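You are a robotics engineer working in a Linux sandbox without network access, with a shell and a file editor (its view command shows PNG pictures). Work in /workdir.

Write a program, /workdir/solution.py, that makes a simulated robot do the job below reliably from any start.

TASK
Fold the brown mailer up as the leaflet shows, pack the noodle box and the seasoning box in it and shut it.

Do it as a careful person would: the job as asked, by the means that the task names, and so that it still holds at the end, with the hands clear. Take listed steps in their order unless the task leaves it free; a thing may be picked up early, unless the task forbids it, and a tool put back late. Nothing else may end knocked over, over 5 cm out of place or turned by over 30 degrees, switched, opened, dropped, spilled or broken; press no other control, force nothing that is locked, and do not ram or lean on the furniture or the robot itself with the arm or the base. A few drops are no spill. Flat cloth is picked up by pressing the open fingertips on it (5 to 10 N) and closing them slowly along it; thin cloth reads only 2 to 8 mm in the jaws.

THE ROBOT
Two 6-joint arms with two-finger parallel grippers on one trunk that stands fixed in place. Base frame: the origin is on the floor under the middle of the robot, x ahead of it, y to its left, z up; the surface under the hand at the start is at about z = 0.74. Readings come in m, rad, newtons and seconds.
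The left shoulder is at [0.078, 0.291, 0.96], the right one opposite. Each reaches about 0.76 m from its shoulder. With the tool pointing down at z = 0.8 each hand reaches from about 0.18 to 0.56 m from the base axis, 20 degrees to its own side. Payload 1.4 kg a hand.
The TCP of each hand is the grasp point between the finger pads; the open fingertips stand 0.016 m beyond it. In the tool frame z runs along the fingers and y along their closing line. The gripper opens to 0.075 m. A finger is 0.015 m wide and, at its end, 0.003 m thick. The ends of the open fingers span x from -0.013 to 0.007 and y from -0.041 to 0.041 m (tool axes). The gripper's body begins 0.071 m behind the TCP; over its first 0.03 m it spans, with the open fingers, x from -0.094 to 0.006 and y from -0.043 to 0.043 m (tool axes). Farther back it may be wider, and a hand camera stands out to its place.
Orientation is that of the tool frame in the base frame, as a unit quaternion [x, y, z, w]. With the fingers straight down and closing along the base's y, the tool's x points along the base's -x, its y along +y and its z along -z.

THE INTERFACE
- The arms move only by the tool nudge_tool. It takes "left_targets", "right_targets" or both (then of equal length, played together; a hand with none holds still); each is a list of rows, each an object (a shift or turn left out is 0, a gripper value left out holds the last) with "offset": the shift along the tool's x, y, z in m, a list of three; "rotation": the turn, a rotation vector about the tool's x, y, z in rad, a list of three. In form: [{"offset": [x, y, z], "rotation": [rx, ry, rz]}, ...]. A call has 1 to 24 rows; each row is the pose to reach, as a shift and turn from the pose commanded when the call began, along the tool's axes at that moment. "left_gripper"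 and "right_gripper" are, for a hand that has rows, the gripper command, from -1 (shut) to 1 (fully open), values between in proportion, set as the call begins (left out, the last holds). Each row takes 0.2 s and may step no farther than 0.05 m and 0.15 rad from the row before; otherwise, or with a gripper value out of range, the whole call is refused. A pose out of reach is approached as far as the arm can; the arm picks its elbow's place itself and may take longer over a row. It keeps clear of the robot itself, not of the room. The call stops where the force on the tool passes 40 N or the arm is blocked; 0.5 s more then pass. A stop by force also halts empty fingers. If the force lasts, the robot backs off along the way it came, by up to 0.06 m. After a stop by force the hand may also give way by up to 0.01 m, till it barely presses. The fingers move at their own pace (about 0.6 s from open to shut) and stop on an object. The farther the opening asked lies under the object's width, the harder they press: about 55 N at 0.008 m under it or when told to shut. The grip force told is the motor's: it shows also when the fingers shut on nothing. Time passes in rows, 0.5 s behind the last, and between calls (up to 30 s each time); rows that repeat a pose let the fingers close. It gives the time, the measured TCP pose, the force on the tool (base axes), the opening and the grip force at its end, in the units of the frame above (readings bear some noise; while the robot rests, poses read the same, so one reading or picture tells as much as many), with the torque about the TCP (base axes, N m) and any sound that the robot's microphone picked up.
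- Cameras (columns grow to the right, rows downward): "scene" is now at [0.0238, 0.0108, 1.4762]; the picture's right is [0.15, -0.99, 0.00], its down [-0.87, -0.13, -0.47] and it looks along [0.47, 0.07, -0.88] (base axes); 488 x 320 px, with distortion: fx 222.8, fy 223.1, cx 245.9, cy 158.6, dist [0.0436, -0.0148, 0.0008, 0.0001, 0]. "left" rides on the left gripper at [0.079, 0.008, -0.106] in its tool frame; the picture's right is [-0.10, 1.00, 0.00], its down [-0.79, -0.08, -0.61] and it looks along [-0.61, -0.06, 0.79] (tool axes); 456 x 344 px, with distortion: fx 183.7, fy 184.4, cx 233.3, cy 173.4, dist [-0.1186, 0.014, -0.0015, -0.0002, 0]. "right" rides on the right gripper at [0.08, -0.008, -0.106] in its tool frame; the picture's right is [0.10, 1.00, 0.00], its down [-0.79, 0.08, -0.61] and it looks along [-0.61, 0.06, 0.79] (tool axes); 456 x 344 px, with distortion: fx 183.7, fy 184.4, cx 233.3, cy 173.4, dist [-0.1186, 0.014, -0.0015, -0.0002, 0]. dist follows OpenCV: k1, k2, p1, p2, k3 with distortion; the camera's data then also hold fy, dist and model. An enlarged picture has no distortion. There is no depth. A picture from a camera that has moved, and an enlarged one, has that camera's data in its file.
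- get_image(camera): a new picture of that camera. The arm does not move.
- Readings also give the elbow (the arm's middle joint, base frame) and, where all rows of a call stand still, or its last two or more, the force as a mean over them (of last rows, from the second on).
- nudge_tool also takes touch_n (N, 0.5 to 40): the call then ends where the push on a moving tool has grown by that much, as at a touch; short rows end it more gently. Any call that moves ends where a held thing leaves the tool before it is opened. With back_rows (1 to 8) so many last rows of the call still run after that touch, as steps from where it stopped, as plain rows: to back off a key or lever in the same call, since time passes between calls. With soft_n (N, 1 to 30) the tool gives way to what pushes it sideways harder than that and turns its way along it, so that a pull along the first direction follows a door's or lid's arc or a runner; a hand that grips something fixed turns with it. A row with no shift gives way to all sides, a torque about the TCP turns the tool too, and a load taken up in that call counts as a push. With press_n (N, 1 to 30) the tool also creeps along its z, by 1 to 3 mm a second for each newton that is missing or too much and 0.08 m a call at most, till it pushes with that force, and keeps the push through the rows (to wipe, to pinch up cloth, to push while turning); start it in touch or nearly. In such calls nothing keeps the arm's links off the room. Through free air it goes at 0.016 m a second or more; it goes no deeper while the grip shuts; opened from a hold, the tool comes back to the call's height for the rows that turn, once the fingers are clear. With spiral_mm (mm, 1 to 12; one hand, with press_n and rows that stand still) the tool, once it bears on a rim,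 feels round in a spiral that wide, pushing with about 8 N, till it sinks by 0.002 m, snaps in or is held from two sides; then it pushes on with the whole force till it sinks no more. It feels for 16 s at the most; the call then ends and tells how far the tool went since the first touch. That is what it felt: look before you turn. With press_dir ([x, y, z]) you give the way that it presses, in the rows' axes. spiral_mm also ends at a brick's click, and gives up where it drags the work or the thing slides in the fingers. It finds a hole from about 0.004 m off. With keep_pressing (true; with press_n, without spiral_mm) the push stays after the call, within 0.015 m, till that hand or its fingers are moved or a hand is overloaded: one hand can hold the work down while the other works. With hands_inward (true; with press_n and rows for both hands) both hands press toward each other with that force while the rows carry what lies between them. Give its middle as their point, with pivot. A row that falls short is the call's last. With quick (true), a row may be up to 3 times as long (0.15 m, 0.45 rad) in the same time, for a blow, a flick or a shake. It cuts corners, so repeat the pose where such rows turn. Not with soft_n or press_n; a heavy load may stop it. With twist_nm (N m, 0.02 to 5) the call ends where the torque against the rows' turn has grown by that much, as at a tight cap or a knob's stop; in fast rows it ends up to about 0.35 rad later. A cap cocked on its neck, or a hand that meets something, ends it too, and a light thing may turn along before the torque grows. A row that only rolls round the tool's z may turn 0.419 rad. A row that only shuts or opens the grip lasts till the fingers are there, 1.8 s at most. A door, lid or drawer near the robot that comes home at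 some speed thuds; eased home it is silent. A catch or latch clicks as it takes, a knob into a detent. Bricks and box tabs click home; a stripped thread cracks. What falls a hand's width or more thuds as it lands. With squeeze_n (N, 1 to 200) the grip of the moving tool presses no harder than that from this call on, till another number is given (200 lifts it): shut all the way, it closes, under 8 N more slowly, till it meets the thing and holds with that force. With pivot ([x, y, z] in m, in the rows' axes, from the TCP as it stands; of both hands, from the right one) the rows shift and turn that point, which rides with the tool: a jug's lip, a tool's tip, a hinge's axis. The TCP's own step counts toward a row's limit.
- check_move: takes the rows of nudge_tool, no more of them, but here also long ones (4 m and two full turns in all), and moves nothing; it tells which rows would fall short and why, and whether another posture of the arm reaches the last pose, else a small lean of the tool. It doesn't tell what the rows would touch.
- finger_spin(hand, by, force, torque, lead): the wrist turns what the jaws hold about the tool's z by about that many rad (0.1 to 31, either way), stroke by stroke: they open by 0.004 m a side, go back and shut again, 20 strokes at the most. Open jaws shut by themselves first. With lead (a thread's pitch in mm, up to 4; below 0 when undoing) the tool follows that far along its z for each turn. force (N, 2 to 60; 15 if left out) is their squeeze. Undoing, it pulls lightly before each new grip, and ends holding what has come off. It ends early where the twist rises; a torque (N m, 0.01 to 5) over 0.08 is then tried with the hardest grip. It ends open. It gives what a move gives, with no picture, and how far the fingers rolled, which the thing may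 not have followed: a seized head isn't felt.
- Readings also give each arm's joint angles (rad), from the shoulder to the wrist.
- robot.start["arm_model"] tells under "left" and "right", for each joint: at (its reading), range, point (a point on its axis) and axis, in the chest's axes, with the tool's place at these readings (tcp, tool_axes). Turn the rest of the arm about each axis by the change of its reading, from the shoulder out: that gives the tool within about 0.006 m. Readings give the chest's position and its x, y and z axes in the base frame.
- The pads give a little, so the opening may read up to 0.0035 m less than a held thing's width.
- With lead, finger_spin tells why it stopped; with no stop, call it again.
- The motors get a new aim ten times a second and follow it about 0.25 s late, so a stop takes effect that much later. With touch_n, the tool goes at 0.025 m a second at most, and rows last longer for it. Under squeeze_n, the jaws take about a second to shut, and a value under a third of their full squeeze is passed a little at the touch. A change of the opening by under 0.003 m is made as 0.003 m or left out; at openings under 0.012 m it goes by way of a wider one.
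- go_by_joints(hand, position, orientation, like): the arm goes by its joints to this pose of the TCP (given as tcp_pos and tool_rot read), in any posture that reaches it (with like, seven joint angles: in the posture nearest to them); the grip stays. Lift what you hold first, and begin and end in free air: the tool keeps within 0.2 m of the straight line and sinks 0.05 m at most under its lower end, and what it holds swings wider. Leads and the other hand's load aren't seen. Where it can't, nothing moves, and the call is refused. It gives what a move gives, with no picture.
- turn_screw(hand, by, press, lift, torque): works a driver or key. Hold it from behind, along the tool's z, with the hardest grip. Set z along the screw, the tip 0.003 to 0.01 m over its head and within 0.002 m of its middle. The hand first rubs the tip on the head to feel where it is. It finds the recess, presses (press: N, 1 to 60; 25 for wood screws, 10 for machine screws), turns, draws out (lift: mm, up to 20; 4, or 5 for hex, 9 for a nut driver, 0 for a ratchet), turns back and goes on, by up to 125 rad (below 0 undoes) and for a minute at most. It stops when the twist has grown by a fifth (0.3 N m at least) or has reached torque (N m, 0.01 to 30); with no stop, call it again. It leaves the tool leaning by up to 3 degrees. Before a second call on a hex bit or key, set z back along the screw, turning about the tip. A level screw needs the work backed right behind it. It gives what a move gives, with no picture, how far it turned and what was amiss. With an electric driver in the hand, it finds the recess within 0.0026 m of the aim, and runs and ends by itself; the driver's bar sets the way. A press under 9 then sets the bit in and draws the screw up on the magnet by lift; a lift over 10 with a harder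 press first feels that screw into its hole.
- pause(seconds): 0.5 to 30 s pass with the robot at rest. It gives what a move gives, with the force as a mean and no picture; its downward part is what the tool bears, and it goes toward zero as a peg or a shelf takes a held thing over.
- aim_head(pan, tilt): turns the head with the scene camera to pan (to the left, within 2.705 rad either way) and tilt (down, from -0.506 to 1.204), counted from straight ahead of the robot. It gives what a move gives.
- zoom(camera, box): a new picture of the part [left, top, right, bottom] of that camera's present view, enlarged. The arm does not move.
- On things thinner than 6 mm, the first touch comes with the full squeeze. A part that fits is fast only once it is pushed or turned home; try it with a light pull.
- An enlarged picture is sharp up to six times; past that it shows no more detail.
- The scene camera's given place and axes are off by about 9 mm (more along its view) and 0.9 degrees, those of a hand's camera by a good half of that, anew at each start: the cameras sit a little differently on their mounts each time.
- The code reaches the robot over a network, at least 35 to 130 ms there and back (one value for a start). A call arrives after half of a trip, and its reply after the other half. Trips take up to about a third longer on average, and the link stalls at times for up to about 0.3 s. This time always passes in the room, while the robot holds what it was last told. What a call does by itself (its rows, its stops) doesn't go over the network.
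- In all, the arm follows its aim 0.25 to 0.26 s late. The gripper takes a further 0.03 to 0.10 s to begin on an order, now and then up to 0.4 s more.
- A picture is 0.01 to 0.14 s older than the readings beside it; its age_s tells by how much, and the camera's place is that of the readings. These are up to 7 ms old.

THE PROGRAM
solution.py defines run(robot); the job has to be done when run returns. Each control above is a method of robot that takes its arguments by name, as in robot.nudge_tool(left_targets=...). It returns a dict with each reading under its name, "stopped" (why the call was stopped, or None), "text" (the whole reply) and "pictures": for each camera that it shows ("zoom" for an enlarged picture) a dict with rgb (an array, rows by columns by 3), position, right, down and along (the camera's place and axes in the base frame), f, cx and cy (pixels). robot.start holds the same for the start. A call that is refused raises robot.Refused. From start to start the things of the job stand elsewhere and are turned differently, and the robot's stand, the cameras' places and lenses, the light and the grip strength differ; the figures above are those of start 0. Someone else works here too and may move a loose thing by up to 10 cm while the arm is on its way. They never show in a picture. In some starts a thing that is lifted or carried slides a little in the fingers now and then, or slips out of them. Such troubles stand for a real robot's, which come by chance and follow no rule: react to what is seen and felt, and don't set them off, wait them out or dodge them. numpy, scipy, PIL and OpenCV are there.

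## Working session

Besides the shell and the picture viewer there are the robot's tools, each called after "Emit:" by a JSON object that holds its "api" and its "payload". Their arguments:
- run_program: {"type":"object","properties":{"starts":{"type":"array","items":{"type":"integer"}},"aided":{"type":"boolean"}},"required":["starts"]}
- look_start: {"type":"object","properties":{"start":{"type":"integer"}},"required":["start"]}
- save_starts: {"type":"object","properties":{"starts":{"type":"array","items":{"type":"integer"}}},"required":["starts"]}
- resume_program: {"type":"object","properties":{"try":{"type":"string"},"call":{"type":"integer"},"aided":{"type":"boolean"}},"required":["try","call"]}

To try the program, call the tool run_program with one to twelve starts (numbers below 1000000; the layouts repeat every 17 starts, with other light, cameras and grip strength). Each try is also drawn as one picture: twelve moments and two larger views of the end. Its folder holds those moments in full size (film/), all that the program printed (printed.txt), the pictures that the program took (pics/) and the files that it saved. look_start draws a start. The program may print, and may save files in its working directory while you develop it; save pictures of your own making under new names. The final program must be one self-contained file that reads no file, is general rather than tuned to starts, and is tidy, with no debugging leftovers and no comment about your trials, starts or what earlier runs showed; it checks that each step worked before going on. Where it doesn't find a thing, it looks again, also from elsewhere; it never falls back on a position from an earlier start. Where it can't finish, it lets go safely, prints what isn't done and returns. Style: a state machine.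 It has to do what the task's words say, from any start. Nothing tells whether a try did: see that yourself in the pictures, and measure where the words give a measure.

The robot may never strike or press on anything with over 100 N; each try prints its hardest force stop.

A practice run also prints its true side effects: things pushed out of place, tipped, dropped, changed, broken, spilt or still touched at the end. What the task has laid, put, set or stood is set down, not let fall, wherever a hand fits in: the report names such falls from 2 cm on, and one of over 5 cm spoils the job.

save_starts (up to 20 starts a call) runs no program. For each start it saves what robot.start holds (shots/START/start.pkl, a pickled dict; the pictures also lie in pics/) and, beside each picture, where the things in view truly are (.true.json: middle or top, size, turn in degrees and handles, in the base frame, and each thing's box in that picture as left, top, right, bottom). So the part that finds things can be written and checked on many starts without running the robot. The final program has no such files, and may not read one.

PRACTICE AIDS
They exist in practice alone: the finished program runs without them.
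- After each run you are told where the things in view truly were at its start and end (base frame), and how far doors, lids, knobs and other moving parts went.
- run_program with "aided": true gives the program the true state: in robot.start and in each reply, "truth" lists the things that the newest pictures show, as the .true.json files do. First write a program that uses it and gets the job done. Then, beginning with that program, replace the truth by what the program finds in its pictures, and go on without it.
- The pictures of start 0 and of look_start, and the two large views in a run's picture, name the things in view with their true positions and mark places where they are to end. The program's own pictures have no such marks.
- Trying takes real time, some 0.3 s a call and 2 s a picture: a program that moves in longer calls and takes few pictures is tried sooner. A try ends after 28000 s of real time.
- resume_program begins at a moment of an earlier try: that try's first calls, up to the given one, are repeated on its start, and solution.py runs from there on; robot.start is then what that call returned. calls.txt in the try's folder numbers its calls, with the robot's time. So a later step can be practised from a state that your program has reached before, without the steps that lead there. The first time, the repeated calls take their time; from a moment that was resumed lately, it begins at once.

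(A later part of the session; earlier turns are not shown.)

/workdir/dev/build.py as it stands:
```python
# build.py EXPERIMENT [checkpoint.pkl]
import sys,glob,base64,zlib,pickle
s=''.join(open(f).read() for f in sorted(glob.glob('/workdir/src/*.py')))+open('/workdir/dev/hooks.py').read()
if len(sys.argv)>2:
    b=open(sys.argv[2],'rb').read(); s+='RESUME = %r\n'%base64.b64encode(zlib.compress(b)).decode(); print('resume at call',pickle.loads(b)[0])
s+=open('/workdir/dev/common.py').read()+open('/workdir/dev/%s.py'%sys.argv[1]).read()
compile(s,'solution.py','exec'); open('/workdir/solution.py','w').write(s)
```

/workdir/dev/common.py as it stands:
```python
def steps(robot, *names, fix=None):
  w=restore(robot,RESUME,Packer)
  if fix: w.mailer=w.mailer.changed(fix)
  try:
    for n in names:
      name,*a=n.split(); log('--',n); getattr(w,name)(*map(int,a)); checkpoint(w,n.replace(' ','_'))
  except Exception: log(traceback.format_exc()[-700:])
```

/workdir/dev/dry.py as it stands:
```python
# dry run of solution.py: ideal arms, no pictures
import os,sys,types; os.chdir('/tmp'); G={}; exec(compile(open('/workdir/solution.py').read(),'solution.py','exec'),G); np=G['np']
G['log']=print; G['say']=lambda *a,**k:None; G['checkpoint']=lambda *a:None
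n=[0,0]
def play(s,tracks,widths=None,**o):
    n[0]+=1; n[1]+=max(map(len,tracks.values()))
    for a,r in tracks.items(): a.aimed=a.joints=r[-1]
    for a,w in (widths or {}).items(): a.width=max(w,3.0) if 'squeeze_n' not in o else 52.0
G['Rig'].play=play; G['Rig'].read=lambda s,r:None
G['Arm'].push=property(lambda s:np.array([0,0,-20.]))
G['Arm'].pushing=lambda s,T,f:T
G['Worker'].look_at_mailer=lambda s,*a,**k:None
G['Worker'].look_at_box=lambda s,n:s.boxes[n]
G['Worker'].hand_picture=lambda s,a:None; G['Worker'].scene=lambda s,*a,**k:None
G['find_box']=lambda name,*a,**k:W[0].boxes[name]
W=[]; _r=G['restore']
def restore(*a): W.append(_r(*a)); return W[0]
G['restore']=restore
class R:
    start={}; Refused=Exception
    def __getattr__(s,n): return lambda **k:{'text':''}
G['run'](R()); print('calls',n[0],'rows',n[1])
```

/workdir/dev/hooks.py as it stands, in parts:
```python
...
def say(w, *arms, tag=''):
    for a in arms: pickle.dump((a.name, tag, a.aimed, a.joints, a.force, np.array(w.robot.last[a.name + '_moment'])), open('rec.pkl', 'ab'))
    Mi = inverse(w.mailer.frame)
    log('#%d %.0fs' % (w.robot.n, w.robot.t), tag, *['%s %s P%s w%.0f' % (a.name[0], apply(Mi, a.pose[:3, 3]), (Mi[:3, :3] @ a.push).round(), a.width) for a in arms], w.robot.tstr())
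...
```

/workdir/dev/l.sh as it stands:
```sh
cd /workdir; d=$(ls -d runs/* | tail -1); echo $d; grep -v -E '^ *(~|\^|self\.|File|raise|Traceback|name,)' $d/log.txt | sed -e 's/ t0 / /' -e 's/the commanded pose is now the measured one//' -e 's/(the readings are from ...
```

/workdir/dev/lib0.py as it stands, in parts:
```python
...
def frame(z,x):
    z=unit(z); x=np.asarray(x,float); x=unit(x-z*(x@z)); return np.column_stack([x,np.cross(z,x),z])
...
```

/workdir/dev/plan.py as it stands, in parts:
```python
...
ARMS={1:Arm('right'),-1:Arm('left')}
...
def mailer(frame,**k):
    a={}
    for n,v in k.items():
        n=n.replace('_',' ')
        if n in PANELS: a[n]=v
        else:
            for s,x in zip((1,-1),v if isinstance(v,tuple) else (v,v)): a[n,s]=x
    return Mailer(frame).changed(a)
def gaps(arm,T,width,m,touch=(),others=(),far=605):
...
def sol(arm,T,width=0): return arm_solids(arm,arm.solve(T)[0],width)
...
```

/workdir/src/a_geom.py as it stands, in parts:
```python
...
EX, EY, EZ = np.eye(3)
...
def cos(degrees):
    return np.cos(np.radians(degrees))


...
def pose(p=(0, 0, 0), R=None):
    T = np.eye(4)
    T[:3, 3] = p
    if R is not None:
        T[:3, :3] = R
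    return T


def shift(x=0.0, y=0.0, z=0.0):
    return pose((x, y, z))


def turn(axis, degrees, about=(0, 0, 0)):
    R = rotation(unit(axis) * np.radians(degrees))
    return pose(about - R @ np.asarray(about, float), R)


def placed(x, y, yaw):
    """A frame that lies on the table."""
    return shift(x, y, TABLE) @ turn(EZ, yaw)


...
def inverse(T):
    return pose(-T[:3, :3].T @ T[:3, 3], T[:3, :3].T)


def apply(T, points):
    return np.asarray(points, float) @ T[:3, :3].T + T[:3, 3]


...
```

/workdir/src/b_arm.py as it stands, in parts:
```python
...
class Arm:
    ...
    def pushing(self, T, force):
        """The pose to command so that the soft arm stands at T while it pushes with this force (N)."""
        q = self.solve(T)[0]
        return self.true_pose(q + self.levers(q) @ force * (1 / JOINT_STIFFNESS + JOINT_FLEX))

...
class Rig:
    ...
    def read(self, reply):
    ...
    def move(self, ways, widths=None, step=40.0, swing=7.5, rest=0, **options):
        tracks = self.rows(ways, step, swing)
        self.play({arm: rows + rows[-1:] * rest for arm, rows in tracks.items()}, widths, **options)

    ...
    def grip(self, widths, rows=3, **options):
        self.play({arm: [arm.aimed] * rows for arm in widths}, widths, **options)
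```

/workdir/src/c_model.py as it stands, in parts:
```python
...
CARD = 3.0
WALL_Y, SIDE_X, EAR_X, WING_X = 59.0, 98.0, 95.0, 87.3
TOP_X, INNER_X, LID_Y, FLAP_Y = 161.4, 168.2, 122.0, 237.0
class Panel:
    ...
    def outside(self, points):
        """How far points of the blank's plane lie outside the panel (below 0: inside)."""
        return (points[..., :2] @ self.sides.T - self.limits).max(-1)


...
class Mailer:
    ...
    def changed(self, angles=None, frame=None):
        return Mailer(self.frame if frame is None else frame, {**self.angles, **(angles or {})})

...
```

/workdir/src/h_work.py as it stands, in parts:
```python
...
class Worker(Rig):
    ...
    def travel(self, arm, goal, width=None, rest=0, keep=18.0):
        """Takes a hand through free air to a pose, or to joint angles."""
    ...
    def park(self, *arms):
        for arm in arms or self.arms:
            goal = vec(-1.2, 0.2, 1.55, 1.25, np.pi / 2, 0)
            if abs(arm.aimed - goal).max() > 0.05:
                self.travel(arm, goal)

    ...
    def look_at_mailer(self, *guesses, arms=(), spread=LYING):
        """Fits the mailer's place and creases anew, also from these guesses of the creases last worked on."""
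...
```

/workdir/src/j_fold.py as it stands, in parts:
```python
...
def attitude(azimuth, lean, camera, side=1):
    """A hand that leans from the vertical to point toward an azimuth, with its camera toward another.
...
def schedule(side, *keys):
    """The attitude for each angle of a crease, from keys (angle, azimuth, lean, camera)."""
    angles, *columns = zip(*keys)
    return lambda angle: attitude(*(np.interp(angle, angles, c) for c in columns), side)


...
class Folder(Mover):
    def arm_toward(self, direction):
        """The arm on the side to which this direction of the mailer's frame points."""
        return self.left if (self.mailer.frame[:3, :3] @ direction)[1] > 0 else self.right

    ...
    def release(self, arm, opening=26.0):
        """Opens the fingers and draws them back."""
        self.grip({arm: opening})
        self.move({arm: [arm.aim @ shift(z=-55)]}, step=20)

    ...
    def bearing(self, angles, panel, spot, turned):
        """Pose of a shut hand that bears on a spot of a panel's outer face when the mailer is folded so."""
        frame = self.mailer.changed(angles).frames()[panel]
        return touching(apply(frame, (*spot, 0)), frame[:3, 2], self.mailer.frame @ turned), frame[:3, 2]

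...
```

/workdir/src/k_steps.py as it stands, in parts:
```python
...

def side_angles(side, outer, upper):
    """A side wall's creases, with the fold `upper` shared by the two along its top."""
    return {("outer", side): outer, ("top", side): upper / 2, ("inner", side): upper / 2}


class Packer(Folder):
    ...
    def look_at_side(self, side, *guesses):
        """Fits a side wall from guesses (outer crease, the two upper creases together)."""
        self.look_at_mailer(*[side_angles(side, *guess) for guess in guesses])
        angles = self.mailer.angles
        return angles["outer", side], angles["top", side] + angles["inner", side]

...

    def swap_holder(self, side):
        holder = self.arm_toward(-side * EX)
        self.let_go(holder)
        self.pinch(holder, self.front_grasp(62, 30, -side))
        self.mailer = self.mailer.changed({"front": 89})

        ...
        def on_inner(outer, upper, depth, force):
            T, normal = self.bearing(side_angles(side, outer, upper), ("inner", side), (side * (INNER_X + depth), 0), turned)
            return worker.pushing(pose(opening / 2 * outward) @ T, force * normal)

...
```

```bash
cd /workdir && python3 - <<'E'
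p='src/k_steps.py'; s=open(p).read()
old=s[s.index("    def swap_holder(self, side):"):]
new='''    def on_inner(self, side, angles, depth, turned):
        """Pose of a fingertip that bears on the inner wall, `depth` from its crease, and the way it pushes."""
        angles = {(name, side): a for name, a in zip(SIDE_CREASES, angles)}
        return self.bearing(angles, ("inner", side), (side * (INNER_X + depth), -5), turned)

    def crease_top(self, side):
        worker, turned = self.arm_toward(side * EX), attitude(155, 55, 260, side)
        outward = side * self.mailer.frame[:3, 0]
        outer = self.mailer.angles["outer", side]

        def at(outer, top, inner, force):
            T, normal = self.on_inner(side, (outer, top, inner), 18, turned)
            return worker.pushing(T, force * normal)

        self.travel(worker, pose(40 * outward) @ at(outer, 0, 0, 0), 0, keep=8)
        self.move({worker: [at(a, 0, 0, 1) for a in np.linspace(outer - 5, 90, 5)]}, step=12)
        for keys in ([(5, 0, 4), (15, 0, 7), (30, 0, 7)], [(45, 0, 7), (60, 0, 7)], [(75, 0, 7), (90, 0, 7)], [(100, 10, 9)]):
            self.move({worker: [at(90, *k) for k in keys]}, step=6, rest=1)
            say(self, worker, tag="top %s" % (keys[-1],))
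        self.read(self.robot.pause(seconds=8))
        say(self, worker, tag="held")
        back = [at(*k) for k in ((90, 80, 0, 0), (90, 60, 0, 0), (80, 50, 0, 0), (65, 45, 0, 0), (45, 45, 0, 0))]
        self.move({worker: back + [pose(40 * outward + 20 * EZ) @ back[-1]]}, step=12)
        self.mailer = self.mailer.changed({("outer", side): 52, ("top", side): 55, ("inner", side): 3})
        self.park(worker)
        self.look_at_mailer({("outer", side): 52, ("top", side): 35, ("inner", side): 3})

    def roll_side(self, side):
        worker, turned = self.arm_toward(side * EX), attitude(90, 40, 270)
        outward = side * self.mailer.frame[:3, 0]
        seen = [self.mailer.angles[name, side] for name in SIDE_CREASES]

        def at(outer, top, inner, depth, force, opening=70):
            T, normal = self.on_inner(side, (outer, top, inner), depth, turned)
            return worker.pushing(pose(opening / 2 * outward) @ T, force * normal)

        self.travel(worker, pose(25 * outward + 8 * EZ) @ at(*seen, 32, 0), 70, keep=8)
        keys = [np.linspace((*seen, 32, 0), (90, 65, 5, 32, 2), 4), [(90, 80, 5, 33, 3), (90, 95, 5, 34, 4)],
                [(90, 95, 20, 36, 5), (90, 95, 32, 38, 5)]]
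        for key in keys:
            self.move({worker: [at(*k) for k in key]}, step=10, rest=1)
            say(self, worker, tag="roll %s" % (key[-1],))
        for inner, width in ((40, 54), (50, 38), (65, 24), (78, 14), (90, 0)):
            self.move({worker: [at(90, 92, inner, 36 + inner / 8, 4, max(width, 8))]}, {worker: width}, rest=2, squeeze_n=25)
            say(self, worker, tag="close %d" % width)
        self.move({worker: [worker.pose]})
        self.release(worker, worker.width + 20)
        self.mailer = self.mailer.changed(side_angles(side, 90, 180))
        self.park(worker)
        self.look_at_side(side, (90, 180), (50, 100))
        say(self, worker, tag="rolled")
'''
s=s.replace(old,new)
s=s.replace('def side_angles(side','SIDE_CREASES = "outer", "top", "inner"\n\n\ndef side_angles(side')
open(p,'w').write(s)
E
cat > dev/x6.py <<'E'
def run(robot): steps(robot,'crease_top -1','roll_side -1')
E
python3 dev/build.py x6 runs/044_start0/ck_raise_side_-1.pkl && python3 dev/dry.py | tail -3
cat > /tmp/t.py <<'E'
exec(open('/workdir/dev/plan.py').read())
w=object.__new__(Packer)
for az,cam in ((155,260),(145,250),(135,240)):
  out=[]
  for x,yaw in ((372,-85),(388,-95)):
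   for a in ((50,0,0),(90,0,0),(90,50,0),(90,100,10)):
    m=mailer(placed(x,0,yaw),front=90,back=91,flap=26,front_ear=88,back_ear=88,outer=(a[0],0),top=(a[1],0),inner=(a[2],0)); w.mailer=m
    H=sol(ARMS[-1],m.frame@shift(-26,-59,40.5)@attitude(180,47,0,-1))
    T=w.on_inner(1,a,18,attitude(az,55,cam))[0]
    out.append(gaps(ARMS[1],T,0,m,touch=[(n,1) for n in SIDE_CREASES+('front ear','back ear')],others=[H]))
  print(az,np.min(out,0).round())
E
python3 /tmp/t.py
```

```text
resume at call 288
-- crease_top -1
-- roll_side -1
calls 21 rows 153
155 [30.  1.  1. 40. 60.]
145 [22. 14. -1. 41. 59.]
135 [15. 21. -4. 41. 56.]
```

```bash
cd /workdir && sed -i 's/for az,cam in .*:/for az,lean,cam in ((150,62,250),(148,65,250),(152,62,240),(152,62,225),(152,62,270)):/; s/attitude(az,55,cam)/attitude(az,lean,cam)/; s/print(az,np.min(out,0).round())/print(az,lean,cam,np.min(out,0).round(),np.array(out)[:4,2].round())/' /tmp/t.py && python3 /tmp/t.py
```

```text
150 62 250 [23. 15.  2. 41. 59.] [ 4. 14. 17.  2.]
148 65 250 [20. 22.  1. 41. 59.] [ 5. 14. 16.  1.]
152 62 240 [24. 16.  1. 40. 59.] [ 4. 14. 16.  1.]
152 62 225 [23. 19. -0. 40. 58.] [ 3. 16. 19. -0.]
152 62 270 [24. 13.  3. 40. 60.] [ 4. 17. 19.  3.]
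```

```bash
cd /workdir && cat > /tmp/t.py <<'E'
exec(open('/workdir/dev/plan.py').read())
w=object.__new__(Packer)
for end in ((135,50,255),(125,48,260),(120,50,255)):
  out=[]; turned=schedule(1,(20,150,62,260),(100,*end))
  for x,yaw in ((372,-85),(388,-95)):
   for a in ((50,0,0),(90,0,0),(90,50,0),(90,100,10)):
    m=mailer(placed(x,0,yaw),front=90,back=91,flap=26,front_ear=88,back_ear=88,outer=(a[0],0),top=(a[1],0),inner=(a[2],0)); w.mailer=m
    H=sol(ARMS[-1],m.frame@shift(-26,-59,40.5)@attitude(180,47,0,-1))
    T=w.on_inner(1,a,18,turned(a[1]))[0]
    out.append(gaps(ARMS[1],T,0,m,touch=[(n,1) for n in SIDE_CREASES+('front ear','back ear')],others=[H]))
  print(end,np.min(out,0).round(),np.array(out)[:4,2].round())
E
python3 /tmp/t.py
python3 - <<'E'
p='/workdir/src/k_steps.py'; s=open(p).read()
s=s.replace("worker, turned = self.arm_toward(side * EX), attitude(155, 55, 260, side)","worker, turned = self.arm_toward(side * EX), schedule(side, (20, 150, 62, 260), (100, 128, 50, 258))")
s=s.replace("self.on_inner(side, (outer, top, inner), 18, turned)","self.on_inner(side, (outer, top, inner), 18, turned(top))")
open(p,'w').write(s)
E
python3 dev/build.py x6 runs/044_start0/ck_raise_side_-1.pkl && python3 dev/dry.py | tail -1
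```

```text
(135, 50, 255) [23. 21.  4. 41. 59.] [ 4. 15. 17.  7.]
(125, 48, 260) [22. 25.  4. 40. 50.] [ 4. 15. 17.  8.]
(120, 50, 255) [21. 20.  4. 40. 44.] [ 4. 15. 17.  6.]
resume at call 288
calls 21 rows 156
```

Emit:
{"api": "resume_program", "payload": {"try": "044_start0", "call": 288, "aided": true}}

```text
start 0: the program ran to its end; ended at 723 s after 18 calls; force stops 1, the hardest at 42 N; side effects: kit box front is still touched; kit box left side is still touched; kit box left roll is still touched; kit box left inner is still touched; picture: runs/045_start0/film.png
truly, at the start (base frame, m): brown mailer middle [0.408, -0.043, 0.741], turned -27.0 degrees; noodle box middle [0.5, 0.472, 0.751], turned 47.0 degrees; brown mailer inside top [0.41, -0.039, 0.743], turned -27.0 degrees; seasoning box middle [0.326, -0.277, 0.749], turned 115.0 degrees; brown mailer front wall middle [0.367, -0.123, 0.741], turned to 0.0 degrees (shut 90.0, open 0.0); brown mailer left front ear middle [0.26, -0.066, 0.741], turned to -0.0 degrees (shut 90.0, open 0.0); brown mailer left outer wall middle [0.293, 0.017, 0.741], turned to -0.0 degrees (shut 90.0, open 0.0); brown mailer left back ear middle [0.342, 0.092, 0.741], turned to 0.0 degrees (shut 90.0, open 0.0); brown mailer left lid wing middle [0.393, 0.168, 0.741], turned to 0.0 degrees (shut 90.0, open 0.0); brown mailer left wall top middle [0.262, 0.033, 0.741], turned to -0.0 degrees (shut 90.0, open 0.0); brown mailer left inner wall middle [0.231, 0.049, 0.741], turned to -0.0 degrees (shut 90.0, open 0.0); brown mailer right front ear middle [0.475, -0.178, 0.741], turned to -0.0 degrees (shut 90.0, open 0.0); brown mailer back wall middle [0.45, 0.038, 0.741], turned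 to -0.0 degrees (shut 90.0, open 0.0); brown mailer right outer wall middle [0.524, -0.103, 0.741], turned to -0.0 degrees (shut 90.0, open 0.0); brown mailer lid middle [0.491, 0.117, 0.741], turned to -0.0 degrees (shut 90.0, open 0.0); brown mailer right wall top middle [0.554, -0.119, 0.741], turned to 0.0 degrees (shut 90.0, open 0.0)
truly, at the end (base frame, m): brown mailer middle [0.379, -0.01, 0.741], turned -85.0 degrees; brown mailer inside top [0.383, -0.01, 0.743], turned -85.0 degrees; seasoning box middle [0.32, -0.453, 0.749], turned 180.0 degrees; brown mailer left inner wall middle [0.372, 0.071, 0.799], turned to 114.5 degrees (shut 90.0, open 0.0); brown mailer left wall top middle [0.369, 0.099, 0.807], turned to 7.0 degrees (shut 90.0, open 0.0); brown mailer left front ear middle [0.338, 0.082, 0.772], turned to 89.7 degrees (shut 90.0, open 0.0); brown mailer left outer wall middle [0.37, 0.093, 0.773], turned to 79.4 degrees (shut 90.0, open 0.0); brown mailer front wall middle [0.32, -0.015, 0.773], turned to 89.9 degrees (shut 90.0, open 0.0); brown mailer left back ear middle [0.404, 0.088, 0.773], turned to 89.2 degrees (shut 90.0, open 0.0); brown mailer right front ear middle [0.354, -0.109, 0.772], turned to 86.0 degrees (shut 90.0, open 0.0); brown mailer left lid wing middle [0.432, 0.105, 0.863], turned to 1.2 degrees (shut 90.0, open 0.0); brown mailer back wall middle [0.439, -0.005, 0.773], turned to 87.7 degrees (shut 90.0, open 0.0); brown mailer right outer wall middle [0.39, -0.14, 0.742], turned to 0.7 degrees (shut 90.0, open 0.0); brown mailer right back ear middle [0.425, -0.115, 0.773], turned to 59.0 degrees (shut 90.0, open 0.0); brown mailer lid middle [0.442, -0.005, 0.862], turned to 0.1 degrees (shut 90.0, open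 0.0); brown mailer right wall top middle [0.393, -0.175, 0.742], turned to 0.0 degrees (shut 90.0, open 0.0)
truly, parts that move: brown mailer front wall turns from 90 (shut) to 0 (open) degrees: 0 at the start, 0 to 90.2 on the way, 89.9 at the end; brown mailer left front ear turns from 90 (shut) to 0 (open) degrees: -0 at the start, -0 to 92.4 on the way, 89.7 at the end; brown mailer left outer wall turns from 90 (shut) to 0 (open) degrees: -0 at the start, -0 to 90.4 on the way, 79.4 at the end; brown mailer left back ear turns from 90 (shut) to 0 (open) degrees: 0 at the start, 0 to 91.1 on the way, 89.2 at the end; brown mailer left lid wing turns from 90 (shut) to 0 (open) degrees: 0 at the start, 0 to 1.3 on the way, 1.2 at the end; brown mailer left wall top turns from 90 (shut) to 0 (open) degrees: -0 at the start, -0.1 to 95.6 on the way, 7 at the end; brown mailer left inner wall turns from 90 (shut) to 0 (open) degrees: -0 at the start, -0.1 to 114.5 on the way, 114.5 at the end; brown mailer right front ear turns from 90 (shut) to 0 (open) degrees: -0 at the start, -0 to 86.1 on the way, 86 at the end
```

```bash
cd /workdir && bash dev/l.sh 'T\|Lid\|Lw\|Rbe\|Rfe'
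```

```text
runs/045_start0
-- crease_top -1
#291 686s top (30, 0, 7) l [-85.1 -12.4 88.7] P[-0 0 -2] w0 M[376, -12, 741] y-85.0 B=88 F=90 Lbe=90 Lfe=90 Li=11 Lo=90 Lt=25
#292 688s top (60, 0, 7) l [-76.5 -11 81.3] P[4 2 -8] w0 M[376, -12, 741] y-85.0 B=88 F=90 Lbe=90 Lfe=90 Li=11 Lo=90 Lt=52
#293 690s top (90, 0, 7) l [-76.8 -10.2 65 ] P[5 3 -12] w0 M[376, -12, 741] y-85.0 B=88 F=90 Lbe=89 Lfe=90 Li=10 Lo=87 Lt=96
#294 691s top (100, 10, 9) l [-77.4 -8.6 57.9] P[0 2 -12] w0 M[376, -12, 741] y-85.0 B=88 F=90 Lbe=89 Lfe=90 Li=34 Lo=88 Lt=92
#295 700s held l [-77.8 -9 56.5] P[-1 1 -9] w0 M[376, -11, 742] y-85.0 B=88 F=90 Lbe=89 Lfe=89 Li=33 Lo=88 Lt=96
 look#298 0.94 n270 off[3 1] 0.4 Lo=48/49 Lt=55/56 Li=19/17
== checkpoint crease_top_-1 call 298 t 708 M[376, -11, 742] y-85.0 B=88 F=90 Lbe=88 Lfe=89 Li=17 Lo=49
-- roll_side -1
#300 715s roll [90 65 5 32 2] l [-96.5 -7.3 84.2] P[-0 2 -4] w70 M[376, -11, 742] y-85.0 B=88 F=90 Lbe=88 Lfe=89 Li=19 Lo=75 Lt=70
#301 716s roll (90, 95, 5, 34, 4) l [-95.6 -9.8 63.3] P[0 3 -7] w70 M[376, -11, 741] y-85.0 B=88 F=90 Lbe=88 Lfe=90 Li=39 Lo=74 Lt=74
#302 718s roll (90, 95, 32, 38, 5) l [-90.7 -3.2 51.7] P[-3 3 -10] w70 M[376, -11, 741] y-85.0 B=88 F=90 Lbe=91 Lfe=92 Li=95 Lo=79 Lt=28
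#303 719s close 54 l [-83.8 -0.7 46 ] P[-2 1 -8] w60 M[376, -11, 741] y-85.0 B=88 F=90 Lbe=88 Lfe=89 Li=97 Lo=77 Lt=24
#304 720s close 38 l [-84.3 0.3 43.6] P[-0 5 -16] w58 M[376, -10, 741] y-85.0 B=88 F=90 Lbe=90 Lfe=91 Li=114 Lo=79 Lt=7
#305 722s close 24 l [-86 -0.4 39.2] P[1 15 -32] w58 M[376, -10, 741] y-85.0 B=88 F=90 Lbe=90 Lfe=91 Li=114 Lo=79 Lt=7
 !! #306 stopped in row 3 (left hand): the force on the tool passed its limit at 42 N 
est=2, squeeze_n=25)
<run_path>.Trouble: a move was cut short: stopped in row 3 (left hand): the force on the tool passed its limit at 42 N 
```

```bash
cd /workdir && python3 - <<'E'
p='src/k_steps.py'; s=open(p).read()
old=s[s.index("    def on_inner(self, side, angles, depth, turned):"):]
new='''    def astride(self, side, angles, depth, tilt, width=None):
        """An open hand with one fingertip on the inner wall, `depth` from its crease, and the other outside.

        Gives its pose, the way the fingertip pushes and the opening at which the other one meets the outer wall.
        """
        turned = turn(EY, side * tilt) @ attitude(90, 40 - tilt / 5, 270)
        angles = {(name, side): a for name, a in zip(SIDE_CREASES, angles)}
        T, normal = self.bearing(angles, ("inner", side), (side * (INNER_X + depth), -5), turned)
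        if width is None:
            width = (SIDE_X + CARD / 2 - side * (inverse(self.mailer.frame) @ T)[0, 3]) / cos(tilt) - 2
        across = T[:3, 1] * np.sign(side * T[:3, 1] @ self.mailer.frame[:3, 0])
        return pose((width / 2 + 2) * across) @ T, normal, width

    def roll_side(self, side):
        worker = self.arm_toward(side * EX)
        outward = side * self.mailer.frame[:3, 0]
        opening = self.astride(side, (90, 90, 0), 18, 55)[2]

        def opened(outer, top, force):
            T, normal, _ = self.astride(side, (outer, top, 0), 18, 55, opening)
            return worker.pushing(T, force * normal - 5 * (top / 90) ** 2 * outward)

        start = self.mailer.angles["outer", side] - 5
        self.travel(worker, pose(35 * outward) @ opened(start, 0, 0), opening, keep=8)
        self.move({worker: [opened(a, 0, 1) for a in np.linspace(start, 90, 5)]}, step=12)
        for tops in ((8, 20, 35), (50, 65), (80, 92)):
            self.move({worker: [opened(90, top, 7) for top in tops]}, step=6, rest=1)
            say(self, worker, tag="top %d" % tops[-1])
        for top, inner, depth, tilt in ((95, 15, 22, 45), (95, 30, 27, 30), (95, 45, 32, 16), (92, 62, 36, 8), (90, 76, 40, 3),
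                                        (90, 90, 42, 0)):
            T, _, width = self.astride(side, (90, top, inner), depth, tilt)
            self.move({worker: [worker.pushing(T, -5 * outward - 6 * EZ)]}, {worker: width * (tilt > 0)}, swing=5, rest=1, squeeze_n=25)
            say(self, worker, tag="close %d" % width)
        self.move({worker: [worker.pose]})
        self.release(worker, worker.width + 20)
        self.mailer = self.mailer.changed(side_angles(side, 90, 180))
        self.park(worker)
        self.look_at_side(side, (90, 180), (50, 100))
        say(self, worker, tag="rolled")
'''
s=s.replace(old,new)
open(p,'w').write(s)
E
cat > /tmp/t.py <<'E'
exec(open('/workdir/dev/plan.py').read())
w=object.__new__(Packer); D=[]
for a,d,t,wd in (((45,0,0),18,55,44),((90,0,0),18,55,44),((90,50,0),18,55,44),((90,90,0),18,55,None),((90,95,15),22,45,None),((90,95,30),27,30,None),((90,95,45),32,16,None),((90,92,62),36,8,None),((90,90,76),40,3,None),((90,90,90),42,0,None)):
  out=[]
  for x,yaw in ((372,-85),(388,-95)):
    m=mailer(placed(x,0,yaw),front=90,back=91,flap=26,front_ear=88,back_ear=88,outer=(a[0],0),top=(a[1],0),inner=(a[2],0)); w.mailer=m
    H=sol(ARMS[-1],m.frame@shift(-26,-59,40.5)@attitude(180,47,0,-1))
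    T,n,W=w.astride(1,a,d,t,wd)
    out.append(gaps(ARMS[1],T,W,m,touch=[(n,1) for n in SIDE_CREASES+('front ear','back ear')],others=[H]))
  L=inverse(m.frame)@T
  print(a,round(W),np.min(out,0).round(),apply(L,[(0,W/2,0),(0,-W/2,0)]).round().tolist())
E
python3 /tmp/t.py; echo "def run(robot): steps(robot,'roll_side -1')" > dev/x6.py; python3 dev/build.py x6 runs/044_start0/ck_raise_side_-1.pkl && python3 dev/dry.py | tail -3
```

```text
(45, 0, 0) 44 [21. 40. -1. 29. 99.] [[165.0, -5.0, 59.0], [190.0, -5.0, 23.0]]
(90, 0, 0) 44 [21. 34. 11. 45. 83.] [[105.0, -5.0, 88.0], [130.0, -5.0, 52.0]]
(90, 50, 0) 44 [22. 28. 19. 40. 63.] [[83.0, -5.0, 83.0], [109.0, -5.0, 47.0]]
(90, 90, 0) 44 [23. 20. 11. 39. 59.] [[74.0, -5.0, 69.0], [99.0, -5.0, 33.0]]
(90, 95, 15) 42 [24. 17.  8. 40. 59.] [[70.0, -5.0, 61.0], [100.0, -5.0, 31.0]]
(90, 95, 30) 37 [29. 19.  5. 42. 51.] [[68.0, -5.0, 52.0], [100.0, -5.0, 34.0]]
(90, 95, 45) 33 [34. 20.  4. 44. 40.] [[68.0, -5.0, 43.0], [100.0, -5.0, 34.0]]
(90, 92, 62) 27 [36. 16.  3. 41. 40.] [[72.0, -5.0, 34.0], [100.0, -5.0, 31.0]]
(90, 90, 76) 21 [38. 12.  2. 41. 40.] [[79.0, -5.0, 27.0], [99.0, -5.0, 26.0]]
(90, 90, 90) 11 [38.  9.  1. 38. 40.] [[89.0, -5.0, 23.0], [100.0, -5.0, 23.0]]
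resume at call 288
-- roll_side -1
calls 15 rows 91
```

Emit:
{"api": "resume_program", "payload": {"try": "044_start0", "call": 288, "aided": true}}

```text
start 0: the program ran to its end; ended at 703 s after 16 calls; force stops 0; side effects: kit box front is still touched; kit box left side is still touched; kit box left inner is still touched; picture: runs/046_start0/film.png
truly, at the start (base frame, m): brown mailer middle [0.408, -0.043, 0.741], turned -27.0 degrees; noodle box middle [0.5, 0.472, 0.751], turned 47.0 degrees; brown mailer inside top [0.41, -0.039, 0.743], turned -27.0 degrees; seasoning box middle [0.326, -0.277, 0.749], turned 115.0 degrees; brown mailer front wall middle [0.367, -0.123, 0.741], turned to 0.0 degrees (shut 90.0, open 0.0); brown mailer left front ear middle [0.26, -0.066, 0.741], turned to -0.0 degrees (shut 90.0, open 0.0); brown mailer left outer wall middle [0.293, 0.017, 0.741], turned to -0.0 degrees (shut 90.0, open 0.0); brown mailer left back ear middle [0.342, 0.092, 0.741], turned to 0.0 degrees (shut 90.0, open 0.0); brown mailer left lid wing middle [0.393, 0.168, 0.741], turned to 0.0 degrees (shut 90.0, open 0.0); brown mailer left wall top middle [0.262, 0.033, 0.741], turned to -0.0 degrees (shut 90.0, open 0.0); brown mailer left inner wall middle [0.231, 0.049, 0.741], turned to -0.0 degrees (shut 90.0, open 0.0); brown mailer right front ear middle [0.475, -0.178, 0.741], turned to -0.0 degrees (shut 90.0, open 0.0); brown mailer back wall middle [0.45, 0.038, 0.741], turned to -0.0 degrees (shut 90.0, open 0.0); brown mailer right outer wall middle [0.524, -0.103, 0.741], turned to -0.0 degrees (shut 90.0, open 0.0); brown mailer lid middle [0.491, 0.117, 0.741], turned to -0.0 degrees (shut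 90.0, open 0.0); brown mailer right wall top middle [0.554, -0.119, 0.741], turned to 0.0 degrees (shut 90.0, open 0.0)
truly, at the end (base frame, m): brown mailer middle [0.377, -0.012, 0.742], turned -85.0 degrees; noodle box middle [0.464, 0.47, 0.751], turned 1.0 degrees; brown mailer inside top [0.381, -0.011, 0.743], turned -85.0 degrees; seasoning box middle [0.32, -0.453, 0.749], turned 180.0 degrees; brown mailer left front ear middle [0.335, 0.08, 0.772], turned to 89.4 degrees (shut 90.0, open 0.0); brown mailer front wall middle [0.318, -0.017, 0.773], turned to 90.1 degrees (shut 90.0, open 0.0); brown mailer left wall top middle [0.367, 0.09, 0.805], turned to 76.1 degrees (shut 90.0, open 0.0); brown mailer left inner wall middle [0.37, 0.058, 0.797], turned to 38.5 degrees (shut 90.0, open 0.0); brown mailer left outer wall middle [0.367, 0.09, 0.773], turned to 83.4 degrees (shut 90.0, open 0.0); brown mailer right front ear middle [0.353, -0.111, 0.772], turned to 86.1 degrees (shut 90.0, open 0.0); brown mailer left back ear middle [0.403, 0.087, 0.774], turned to 88.6 degrees (shut 90.0, open 0.0); brown mailer right outer wall middle [0.388, -0.141, 0.742], turned to 0.7 degrees (shut 90.0, open 0.0); brown mailer right back ear middle [0.425, -0.116, 0.773], turned to 59.0 degrees (shut 90.0, open 0.0); brown mailer left lid wing middle [0.433, 0.104, 0.863], turned to 1.2 degrees (shut 90.0, open 0.0); brown mailer back wall middle [0.437, -0.006, 0.773], turned to 85.9 degrees (shut 90.0, open 0.0); brown mailer lid middle [0.444, -0.006, 0.862], turned to 0.1 degrees (shut 90.0, open 0.0)
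truly, parts that move: brown mailer front wall turns from 90 (shut) to 0 (open) degrees: 0 at the start, 0 to 90.2 on the way, 90.1 at the end; brown mailer left front ear turns from 90 (shut) to 0 (open) degrees: -0 at the start, -0 to 90.4 on the way, 89.4 at the end; brown mailer left outer wall turns from 90 (shut) to 0 (open) degrees: -0 at the start, -0 to 90.4 on the way, 83.4 at the end; brown mailer left back ear turns from 90 (shut) to 0 (open) degrees: 0 at the start, 0 to 90.1 on the way, 88.6 at the end; brown mailer left lid wing turns from 90 (shut) to 0 (open) degrees: 0 at the start, 0 to 1.3 on the way, 1.2 at the end; brown mailer left wall top turns from 90 (shut) to 0 (open) degrees: -0 at the start, -0 to 99.5 on the way, 76.1 at the end; brown mailer left inner wall turns from 90 (shut) to 0 (open) degrees: -0 at the start, -0 to 61.3 on the way, 38.5 at the end; brown mailer right front ear turns from 90 (shut) to 0 (open) degrees: -0 at the start, -0 to 86.1 on the way, 86.1 at the end
```

```bash
cd /workdir && bash dev/l.sh 'T\|Lid\|Lw\|Rbe\|Rfe'
```

```text
runs/046_start0
-- roll_side -1
#291 686s top 35 l [-97 -13.1 69.1] P[1 0 -2] w44 M[376, -12, 741] y-85.0 B=88 F=90 Lbe=90 Lfe=90 Li=12 Lo=90 Lt=27
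#292 688s top 65 l [-88.6 -12.7 59.8] P[-3 -2 -2] w44 M[376, -12, 742] y-85.0 B=88 F=90 Lbe=90 Lfe=90 Li=12 Lo=90 Lt=57
#293 689s top 92 l [-88.1 -12.4 46.2] P[8 2 -9] w44 M[376, -12, 741] y-85.0 B=88 F=90 Lbe=90 Lfe=90 Li=10 Lo=90 Lt=90
#294 690s close 41 l [-85.4 -12.4 42.9] P[3 -0 -4] w42 M[376, -12, 741] y-85.0 B=88 F=90 Lbe=90 Lfe=90 Li=13 Lo=90 Lt=100
 !! #295 stopped in row 3 (left hand): the held thing left the tool; 
#296 693s close 36 l [-84.2 -12.6 38.3] P[4 1 -5] w36 M[376, -12, 742] y-85.0 B=88 F=90 Lbe=90 Lfe=90 Li=30 Lo=90 Lt=100
#297 694s close 32 l [-83.7 -13.3 33.8] P[3 1 -3] w33 M[376, -12, 742] y-85.0 B=88 F=90 Lbe=90 Lfe=90 Li=41 Lo=90 Lt=100
 !! #298 stopped in row 3 (left hand): the held thing left the tool; 
#299 697s close 27 l [-86.3 -12.6 28.3] P[5 3 -7] w27 M[376, -12, 741] y-85.0 B=88 F=90 Lbe=90 Lfe=90 Li=54 Lo=90 Lt=99
#300 698s close 21 l [-88.3 -12 26.2] P[6 8 -18] w23 M[376, -12, 741] y-85.0 B=88 F=90 Lbe=90 Lfe=90 Li=60 Lo=90 Lt=99
#301 699s close 10 l [-89 -10.7 26.2] P[6 10 -21] w23 M[377, -12, 741] y-85.0 B=88 F=90 Lbe=90 Lfe=90 Li=61 Lo=90 Lt=98
 !! #304 left hand out of reach, approached as far as the arm can: row 3 (row 3: the arm would meet the robot's body; short by 0.015 m and 0.0 rad)
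le "solution.py", line 1665, in roll_side
<run_path>.Trouble: a move was cut short: out of reach
```

```bash
cd /workdir && python3 - <<'E'
p='src/k_steps.py'; s=open(p).read()
old=s[s.index("        for top, inner, depth, tilt in ((95, 15, 22, 45)"):s.index("        self.mailer = self.mailer.changed(side_angles(side, 90, 180))")]
new='''        for top, inner, depth, tilt, down in ((95, 15, 22, 45, 6), (95, 30, 27, 30, 5), (92, 48, 31, 14, 3), (88, 64, 32, 0, 1),
                                              (84, 80, 32, -8, 0), (84, 96, 32, -8, 0), (84, 96, 32, 8, 5)):
            T, _, width = self.astride(side, (90, top, inner), depth, tilt)
            self.move({worker: [worker.pushing(T, -5 * outward - down * EZ)]}, {worker: width * (top + inner < 180)},
                      swing=5, rest=1, squeeze_n=25)
            say(self, worker, tag="close %d" % width)
        self.move({worker: [worker.pose]})
        self.grip({worker: worker.width + 20})
        self.move({worker: [shift(z=75) @ worker.aim]}, step=20)
'''
s=s.replace(old,new)
open(p,'w').write(s)
E
python3 dev/build.py x6 runs/044_start0/ck_raise_side_-1.pkl && python3 dev/dry.py | tail -1
```

```text
resume at call 288
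calls 16 rows 96
```

Emit:
{"api": "resume_program", "payload": {"try": "044_start0", "call": 288, "aided": true}}

```text
start 0: the program ran to its end; ended at 711 s after 20 calls; force stops 0; side effects: kit box front is still touched; picture: runs/047_start0/film.png
truly, at the start (base frame, m): brown mailer middle [0.408, -0.043, 0.741], turned -27.0 degrees; noodle box middle [0.5, 0.472, 0.751], turned 47.0 degrees; brown mailer inside top [0.41, -0.039, 0.743], turned -27.0 degrees; seasoning box middle [0.326, -0.277, 0.749], turned 115.0 degrees; brown mailer front wall middle [0.367, -0.123, 0.741], turned to 0.0 degrees (shut 90.0, open 0.0); brown mailer left front ear middle [0.26, -0.066, 0.741], turned to -0.0 degrees (shut 90.0, open 0.0); brown mailer left outer wall middle [0.293, 0.017, 0.741], turned to -0.0 degrees (shut 90.0, open 0.0); brown mailer left back ear middle [0.342, 0.092, 0.741], turned to 0.0 degrees (shut 90.0, open 0.0); brown mailer left lid wing middle [0.393, 0.168, 0.741], turned to 0.0 degrees (shut 90.0, open 0.0); brown mailer left wall top middle [0.262, 0.033, 0.741], turned to -0.0 degrees (shut 90.0, open 0.0); brown mailer left inner wall middle [0.231, 0.049, 0.741], turned to -0.0 degrees (shut 90.0, open 0.0); brown mailer right front ear middle [0.475, -0.178, 0.741], turned to -0.0 degrees (shut 90.0, open 0.0); brown mailer back wall middle [0.45, 0.038, 0.741], turned to -0.0 degrees (shut 90.0, open 0.0); brown mailer right outer wall middle [0.524, -0.103, 0.741], turned to -0.0 degrees (shut 90.0, open 0.0); brown mailer lid middle [0.491, 0.117, 0.741], turned to -0.0 degrees (shut 90.0, open 0.0); brown mailer right wall top middle [0.554, -0.119, 0.741], turned to 0.0 degrees (shut 90.0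, open 0.0)
truly, at the end (base frame, m): brown mailer middle [0.379, -0.012, 0.742], turned -86.0 degrees; noodle box middle [0.464, 0.47, 0.751], turned 1.0 degrees; brown mailer inside top [0.383, -0.012, 0.743], turned -86.0 degrees; seasoning box middle [0.32, -0.453, 0.749], turned 180.0 degrees; brown mailer front wall middle [0.32, -0.017, 0.773], turned to 89.7 degrees (shut 90.0, open 0.0); brown mailer right front ear middle [0.353, -0.111, 0.772], turned to 86.1 degrees (shut 90.0, open 0.0); brown mailer right outer wall middle [0.388, -0.142, 0.742], turned to 0.7 degrees (shut 90.0, open 0.0); brown mailer right back ear middle [0.425, -0.118, 0.773], turned to 59.0 degrees (shut 90.0, open 0.0); brown mailer back wall middle [0.44, -0.008, 0.773], turned to 86.2 degrees (shut 90.0, open 0.0); brown mailer left front ear middle [0.339, 0.08, 0.772], turned to 89.3 degrees (shut 90.0, open 0.0); brown mailer lid middle [0.445, -0.008, 0.862], turned to 0.1 degrees (shut 90.0, open 0.0); brown mailer right wall top middle [0.39, -0.177, 0.742], turned to 0.1 degrees (shut 90.0, open 0.0); brown mailer left inner wall middle [0.371, 0.094, 0.811], turned to 43.0 degrees (shut 90.0, open 0.0); brown mailer right lid wing middle [0.453, -0.118, 0.862], turned to 0.1 degrees (shut 90.0, open 0.0); brown mailer left back ear middle [0.407, 0.086, 0.773], turned to 87.5 degrees (shut 90.0, open 0.0); brown mailer left outer wall middle [0.37, 0.105, 0.766], turned to 51.9 degrees (shut 90.0, open 0.0)
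truly, parts that move: brown mailer front wall turns from 90 (shut) to 0 (open) degrees: 0 at the start, 0 to 90.3 on the way, 89.7 at the end; brown mailer left front ear turns from 90 (shut) to 0 (open) degrees: -0 at the start, -0 to 90.5 on the way, 89.3 at the end; brown mailer left outer wall turns from 90 (shut) to 0 (open) degrees: -0 at the start, -0 to 90.4 on the way, 51.9 at the end; brown mailer left back ear turns from 90 (shut) to 0 (open) degrees: 0 at the start, 0 to 90.4 on the way, 87.5 at the end; brown mailer left lid wing turns from 90 (shut) to 0 (open) degrees: 0 at the start, 0 to 1.3 on the way, 1.2 at the end; brown mailer left wall top turns from 90 (shut) to 0 (open) degrees: -0 at the start, -0 to 99.5 on the way, 58.4 at the end; brown mailer left inner wall turns from 90 (shut) to 0 (open) degrees: -0 at the start, -0 to 83.9 on the way, 43 at the end; brown mailer right front ear turns from 90 (shut) to 0 (open) degrees: -0 at the start, -0 to 86.1 on the way, 86.1 at the end
```

```bash
cd /workdir && bash dev/l.sh 'T\|Lid\|Lw\|Rbe\|Rfe'
```

```text
runs/047_start0
-- roll_side -1
#291 686s top 35 l [-97.2 -13.1 69.1] P[1 0 -2] w44 M[376, -12, 741] y-85.0 B=88 F=90 Lbe=90 Lfe=90 Li=12 Lo=90 Lt=27
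#292 688s top 65 l [-88.6 -12.6 59.8] P[-5 -2 -0] w44 M[376, -12, 741] y-85.0 B=88 F=90 Lbe=90 Lfe=90 Li=12 Lo=90 Lt=57
#293 689s top 92 l [-88.1 -12.6 46.1] P[6 1 -7] w44 M[376, -12, 741] y-85.0 B=88 F=90 Lbe=90 Lfe=90 Li=10 Lo=90 Lt=90
#294 690s close 41 l [-85.3 -12.6 42.8] P[7 2 -9] w42 M[376, -12, 741] y-85.0 B=88 F=90 Lbe=90 Lfe=90 Li=13 Lo=90 Lt=100
 !! #295 stopped in row 3 (left hand): the held thing left the tool; 
#296 693s close 36 l [-84.2 -12.9 38.7] P[3 -0 -2] w36 M[376, -12, 742] y-85.0 B=88 F=90 Lbe=90 Lfe=90 Li=29 Lo=90 Lt=99
 !! #297 stopped in row 3 (left hand): the held thing left the tool; 
#298 695s close 31 l [-84.7 -13.9 35.7] P[5 3 -4] w31 M[376, -12, 742] y-85.0 B=88 F=90 Lbe=90 Lfe=90 Li=41 Lo=90 Lt=99
 !! #299 stopped in row 4 (left hand): the held thing left the tool; 
#300 698s close 26 l [-87.4 -14 36.4] P[5 4 -1] w26 M[377, -12, 742] y-85.0 t1 B=88 F=90 Lbe=90 Lfe=90 Li=52 Lo=90 Lt=99
#301 699s close 20 l [-89.6 -10.2 36.7] P[5 0 4] w23 M[379, -13, 743] y-86.0 t1 B=88 F=90 Lbe=90 Lfe=90 Li=60 Lo=90 Lt=99
#302 700s close 11 l [-89.9 -8.6 36.1] P[5 5 -4] w23 M[379, -13, 742] y-86.0 t1 B=88 F=90 Lbe=90 Lfe=90 Li=60 Lo=90 Lt=99
#303 702s close 11 l [-93.3 -4.7 34.6] P[8 6 -16] w16 M[379, -13, 741] y-86.0 B=88 F=90 Lbe=89 Lfe=90 Li=84 Lo=89 Lt=83
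 look#308 0.96 n209 off[2 0] -0.1 Lo=50/52 Lt=53/58 Li=50/43
#308 710s rolled l [-627.5 -164.6 221.5] P[2 0 13] w35 M[379, -12, 742] y-86.0 B=86 F=90 Lbe=88 Lfe=89 Li=43 Lo=52
== checkpoint roll_side_-1 call 308 t 710 M[379, -12, 742] y-86.0 B=86 F=90 Lbe=88 Lfe=89 Li=43 Lo=52
```

```bash
cd /workdir && python3 - <<'E'
p='src/k_steps.py'; s=open(p).read()
old=s[s.index("        for top, inner, depth, tilt, down in ((95, 15, 22, 45, 6)"):s.index("        self.move({worker: [worker.pose]})\n        self.grip({worker: worker.width + 20})")]
new='''        for top, inner, depth, tilt, down in ((95, 15, 22, 45, 6), (95, 30, 28, 28, 5), (95, 46, 35, 10, 3), (95, 60, 42, 0, 1)):
            T, _, width = self.astride(side, (90, top, inner), depth, tilt)
            self.move({worker: [worker.pushing(T, -5 * outward - down * EZ)]}, {worker: width}, swing=5, rest=1, squeeze_n=25)
            say(self, worker, tag="close %d" % width)
        self.heard = ""
        for tilt in (0, 8, -2, 8, -2, 8, -2, 8, 0):
            at = shift(side * (SIDE_X + CARD / 2 - worker.width / 2), -5, 24)
            T = self.mailer.frame @ at @ turn(EY, side * tilt) @ attitude(90, 40, 270)
            self.move({worker: [worker.pushing(T, -3 * outward - 3 * EZ)]}, {worker: 0}, swing=4, rest=1, squeeze_n=25)
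            say(self, worker, tag="rock %d" % tilt)
            if "click" in self.heard:
                break
'''
s=s.replace(old,new)
open(p,'w').write(s)
E
python3 dev/build.py x6 runs/044_start0/ck_raise_side_-1.pkl && python3 dev/dry.py | tail -1
```

```text
resume at call 288
calls 22 rows 122
```

Emit:
{"api": "resume_program", "payload": {"try": "044_start0", "call": 288, "aided": true}}

```text
start 0: the program ran to its end; ended at 722 s after 25 calls; force stops 0; side effects: kit box front is still touched; picture: runs/048_start0/film.png
truly, at the start (base frame, m): brown mailer middle [0.408, -0.043, 0.741], turned -27.0 degrees; noodle box middle [0.5, 0.472, 0.751], turned 47.0 degrees; brown mailer inside top [0.41, -0.039, 0.743], turned -27.0 degrees; seasoning box middle [0.326, -0.277, 0.749], turned 115.0 degrees; brown mailer front wall middle [0.367, -0.123, 0.741], turned to 0.0 degrees (shut 90.0, open 0.0); brown mailer left front ear middle [0.26, -0.066, 0.741], turned to -0.0 degrees (shut 90.0, open 0.0); brown mailer left outer wall middle [0.293, 0.017, 0.741], turned to -0.0 degrees (shut 90.0, open 0.0); brown mailer left back ear middle [0.342, 0.092, 0.741], turned to 0.0 degrees (shut 90.0, open 0.0); brown mailer left lid wing middle [0.393, 0.168, 0.741], turned to 0.0 degrees (shut 90.0, open 0.0); brown mailer left wall top middle [0.262, 0.033, 0.741], turned to -0.0 degrees (shut 90.0, open 0.0); brown mailer left inner wall middle [0.231, 0.049, 0.741], turned to -0.0 degrees (shut 90.0, open 0.0); brown mailer right front ear middle [0.475, -0.178, 0.741], turned to -0.0 degrees (shut 90.0, open 0.0); brown mailer back wall middle [0.45, 0.038, 0.741], turned to -0.0 degrees (shut 90.0, open 0.0); brown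 mailer right outer wall middle [0.524, -0.103, 0.741], turned to -0.0 degrees (shut 90.0, open 0.0); brown mailer lid middle [0.491, 0.117, 0.741], turned to -0.0 degrees (shut 90.0, open 0.0); brown mailer right wall top middle [0.554, -0.119, 0.741], turned to 0.0 degrees (shut 90.0, open 0.0)
truly, at the end (base frame, m): brown mailer middle [0.377, -0.011, 0.742], turned -85.0 degrees; noodle box middle [0.464, 0.47, 0.751], turned 1.0 degrees; brown mailer inside top [0.381, -0.01, 0.743], turned -85.0 degrees; seasoning box middle [0.32, -0.453, 0.749], turned 180.0 degrees; brown mailer front wall middle [0.319, -0.016, 0.773], turned to 90.3 degrees (shut 90.0, open 0.0); brown mailer right front ear middle [0.353, -0.11, 0.772], turned to 86.0 degrees (shut 90.0, open 0.0); brown mailer right outer wall middle [0.389, -0.14, 0.742], turned to 0.8 degrees (shut 90.0, open 0.0); brown mailer right back ear middle [0.424, -0.116, 0.773], turned to 59.0 degrees (shut 90.0, open 0.0); brown mailer back wall middle [0.437, -0.006, 0.773], turned to 87.5 degrees (shut 90.0, open 0.0); brown mailer left inner wall middle [0.369, 0.08, 0.775], turned to 99.4 degrees (shut 90.0, open 0.0); brown mailer lid middle [0.441, -0.005, 0.862], turned to 0.1 degrees (shut 90.0, open 0.0); brown mailer left wall top middle [0.369, 0.084, 0.805], turned to 79.8 degrees (shut 90.0, open 0.0); brown mailer right wall top middle [0.392, -0.175, 0.742], turned to 0.0 degrees (shut 90.0, open 0.0); brown mailer left outer wall middle [0.369, 0.087, 0.773], turned to 89.6 degrees (shut 90.0, open 0.0); brown mailer right lid wing middle [0.451, -0.115, 0.863], turned to 0.1 degrees (shut 90.0, open 0.0); brown mailer left back ear middle [0.403, 0.087, 0.773], turned to 89.5 degrees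 (shut 90.0, open 0.0)
truly, parts that move: brown mailer front wall turns from 90 (shut) to 0 (open) degrees: 0 at the start, 0 to 90.4 on the way, 90.3 at the end; brown mailer left front ear turns from 90 (shut) to 0 (open) degrees: -0 at the start, -0 to 90.4 on the way, 89.5 at the end; brown mailer left outer wall turns from 90 (shut) to 0 (open) degrees: -0 at the start, -0 to 90.4 on the way, 89.6 at the end; brown mailer left back ear turns from 90 (shut) to 0 (open) degrees: 0 at the start, 0 to 90.1 on the way, 89.5 at the end; brown mailer left lid wing turns from 90 (shut) to 0 (open) degrees: 0 at the start, 0 to 1.3 on the way, 1.2 at the end; brown mailer left wall top turns from 90 (shut) to 0 (open) degrees: -0 at the start, -0 to 99.5 on the way, 79.8 at the end; brown mailer left inner wall turns from 90 (shut) to 0 (open) degrees: -0 at the start, -0 to 110.4 on the way, 99.4 at the end; brown mailer right front ear turns from 90 (shut) to 0 (open) degrees: -0 at the start, -0 to 86.1 on the way, 86 at the end
```

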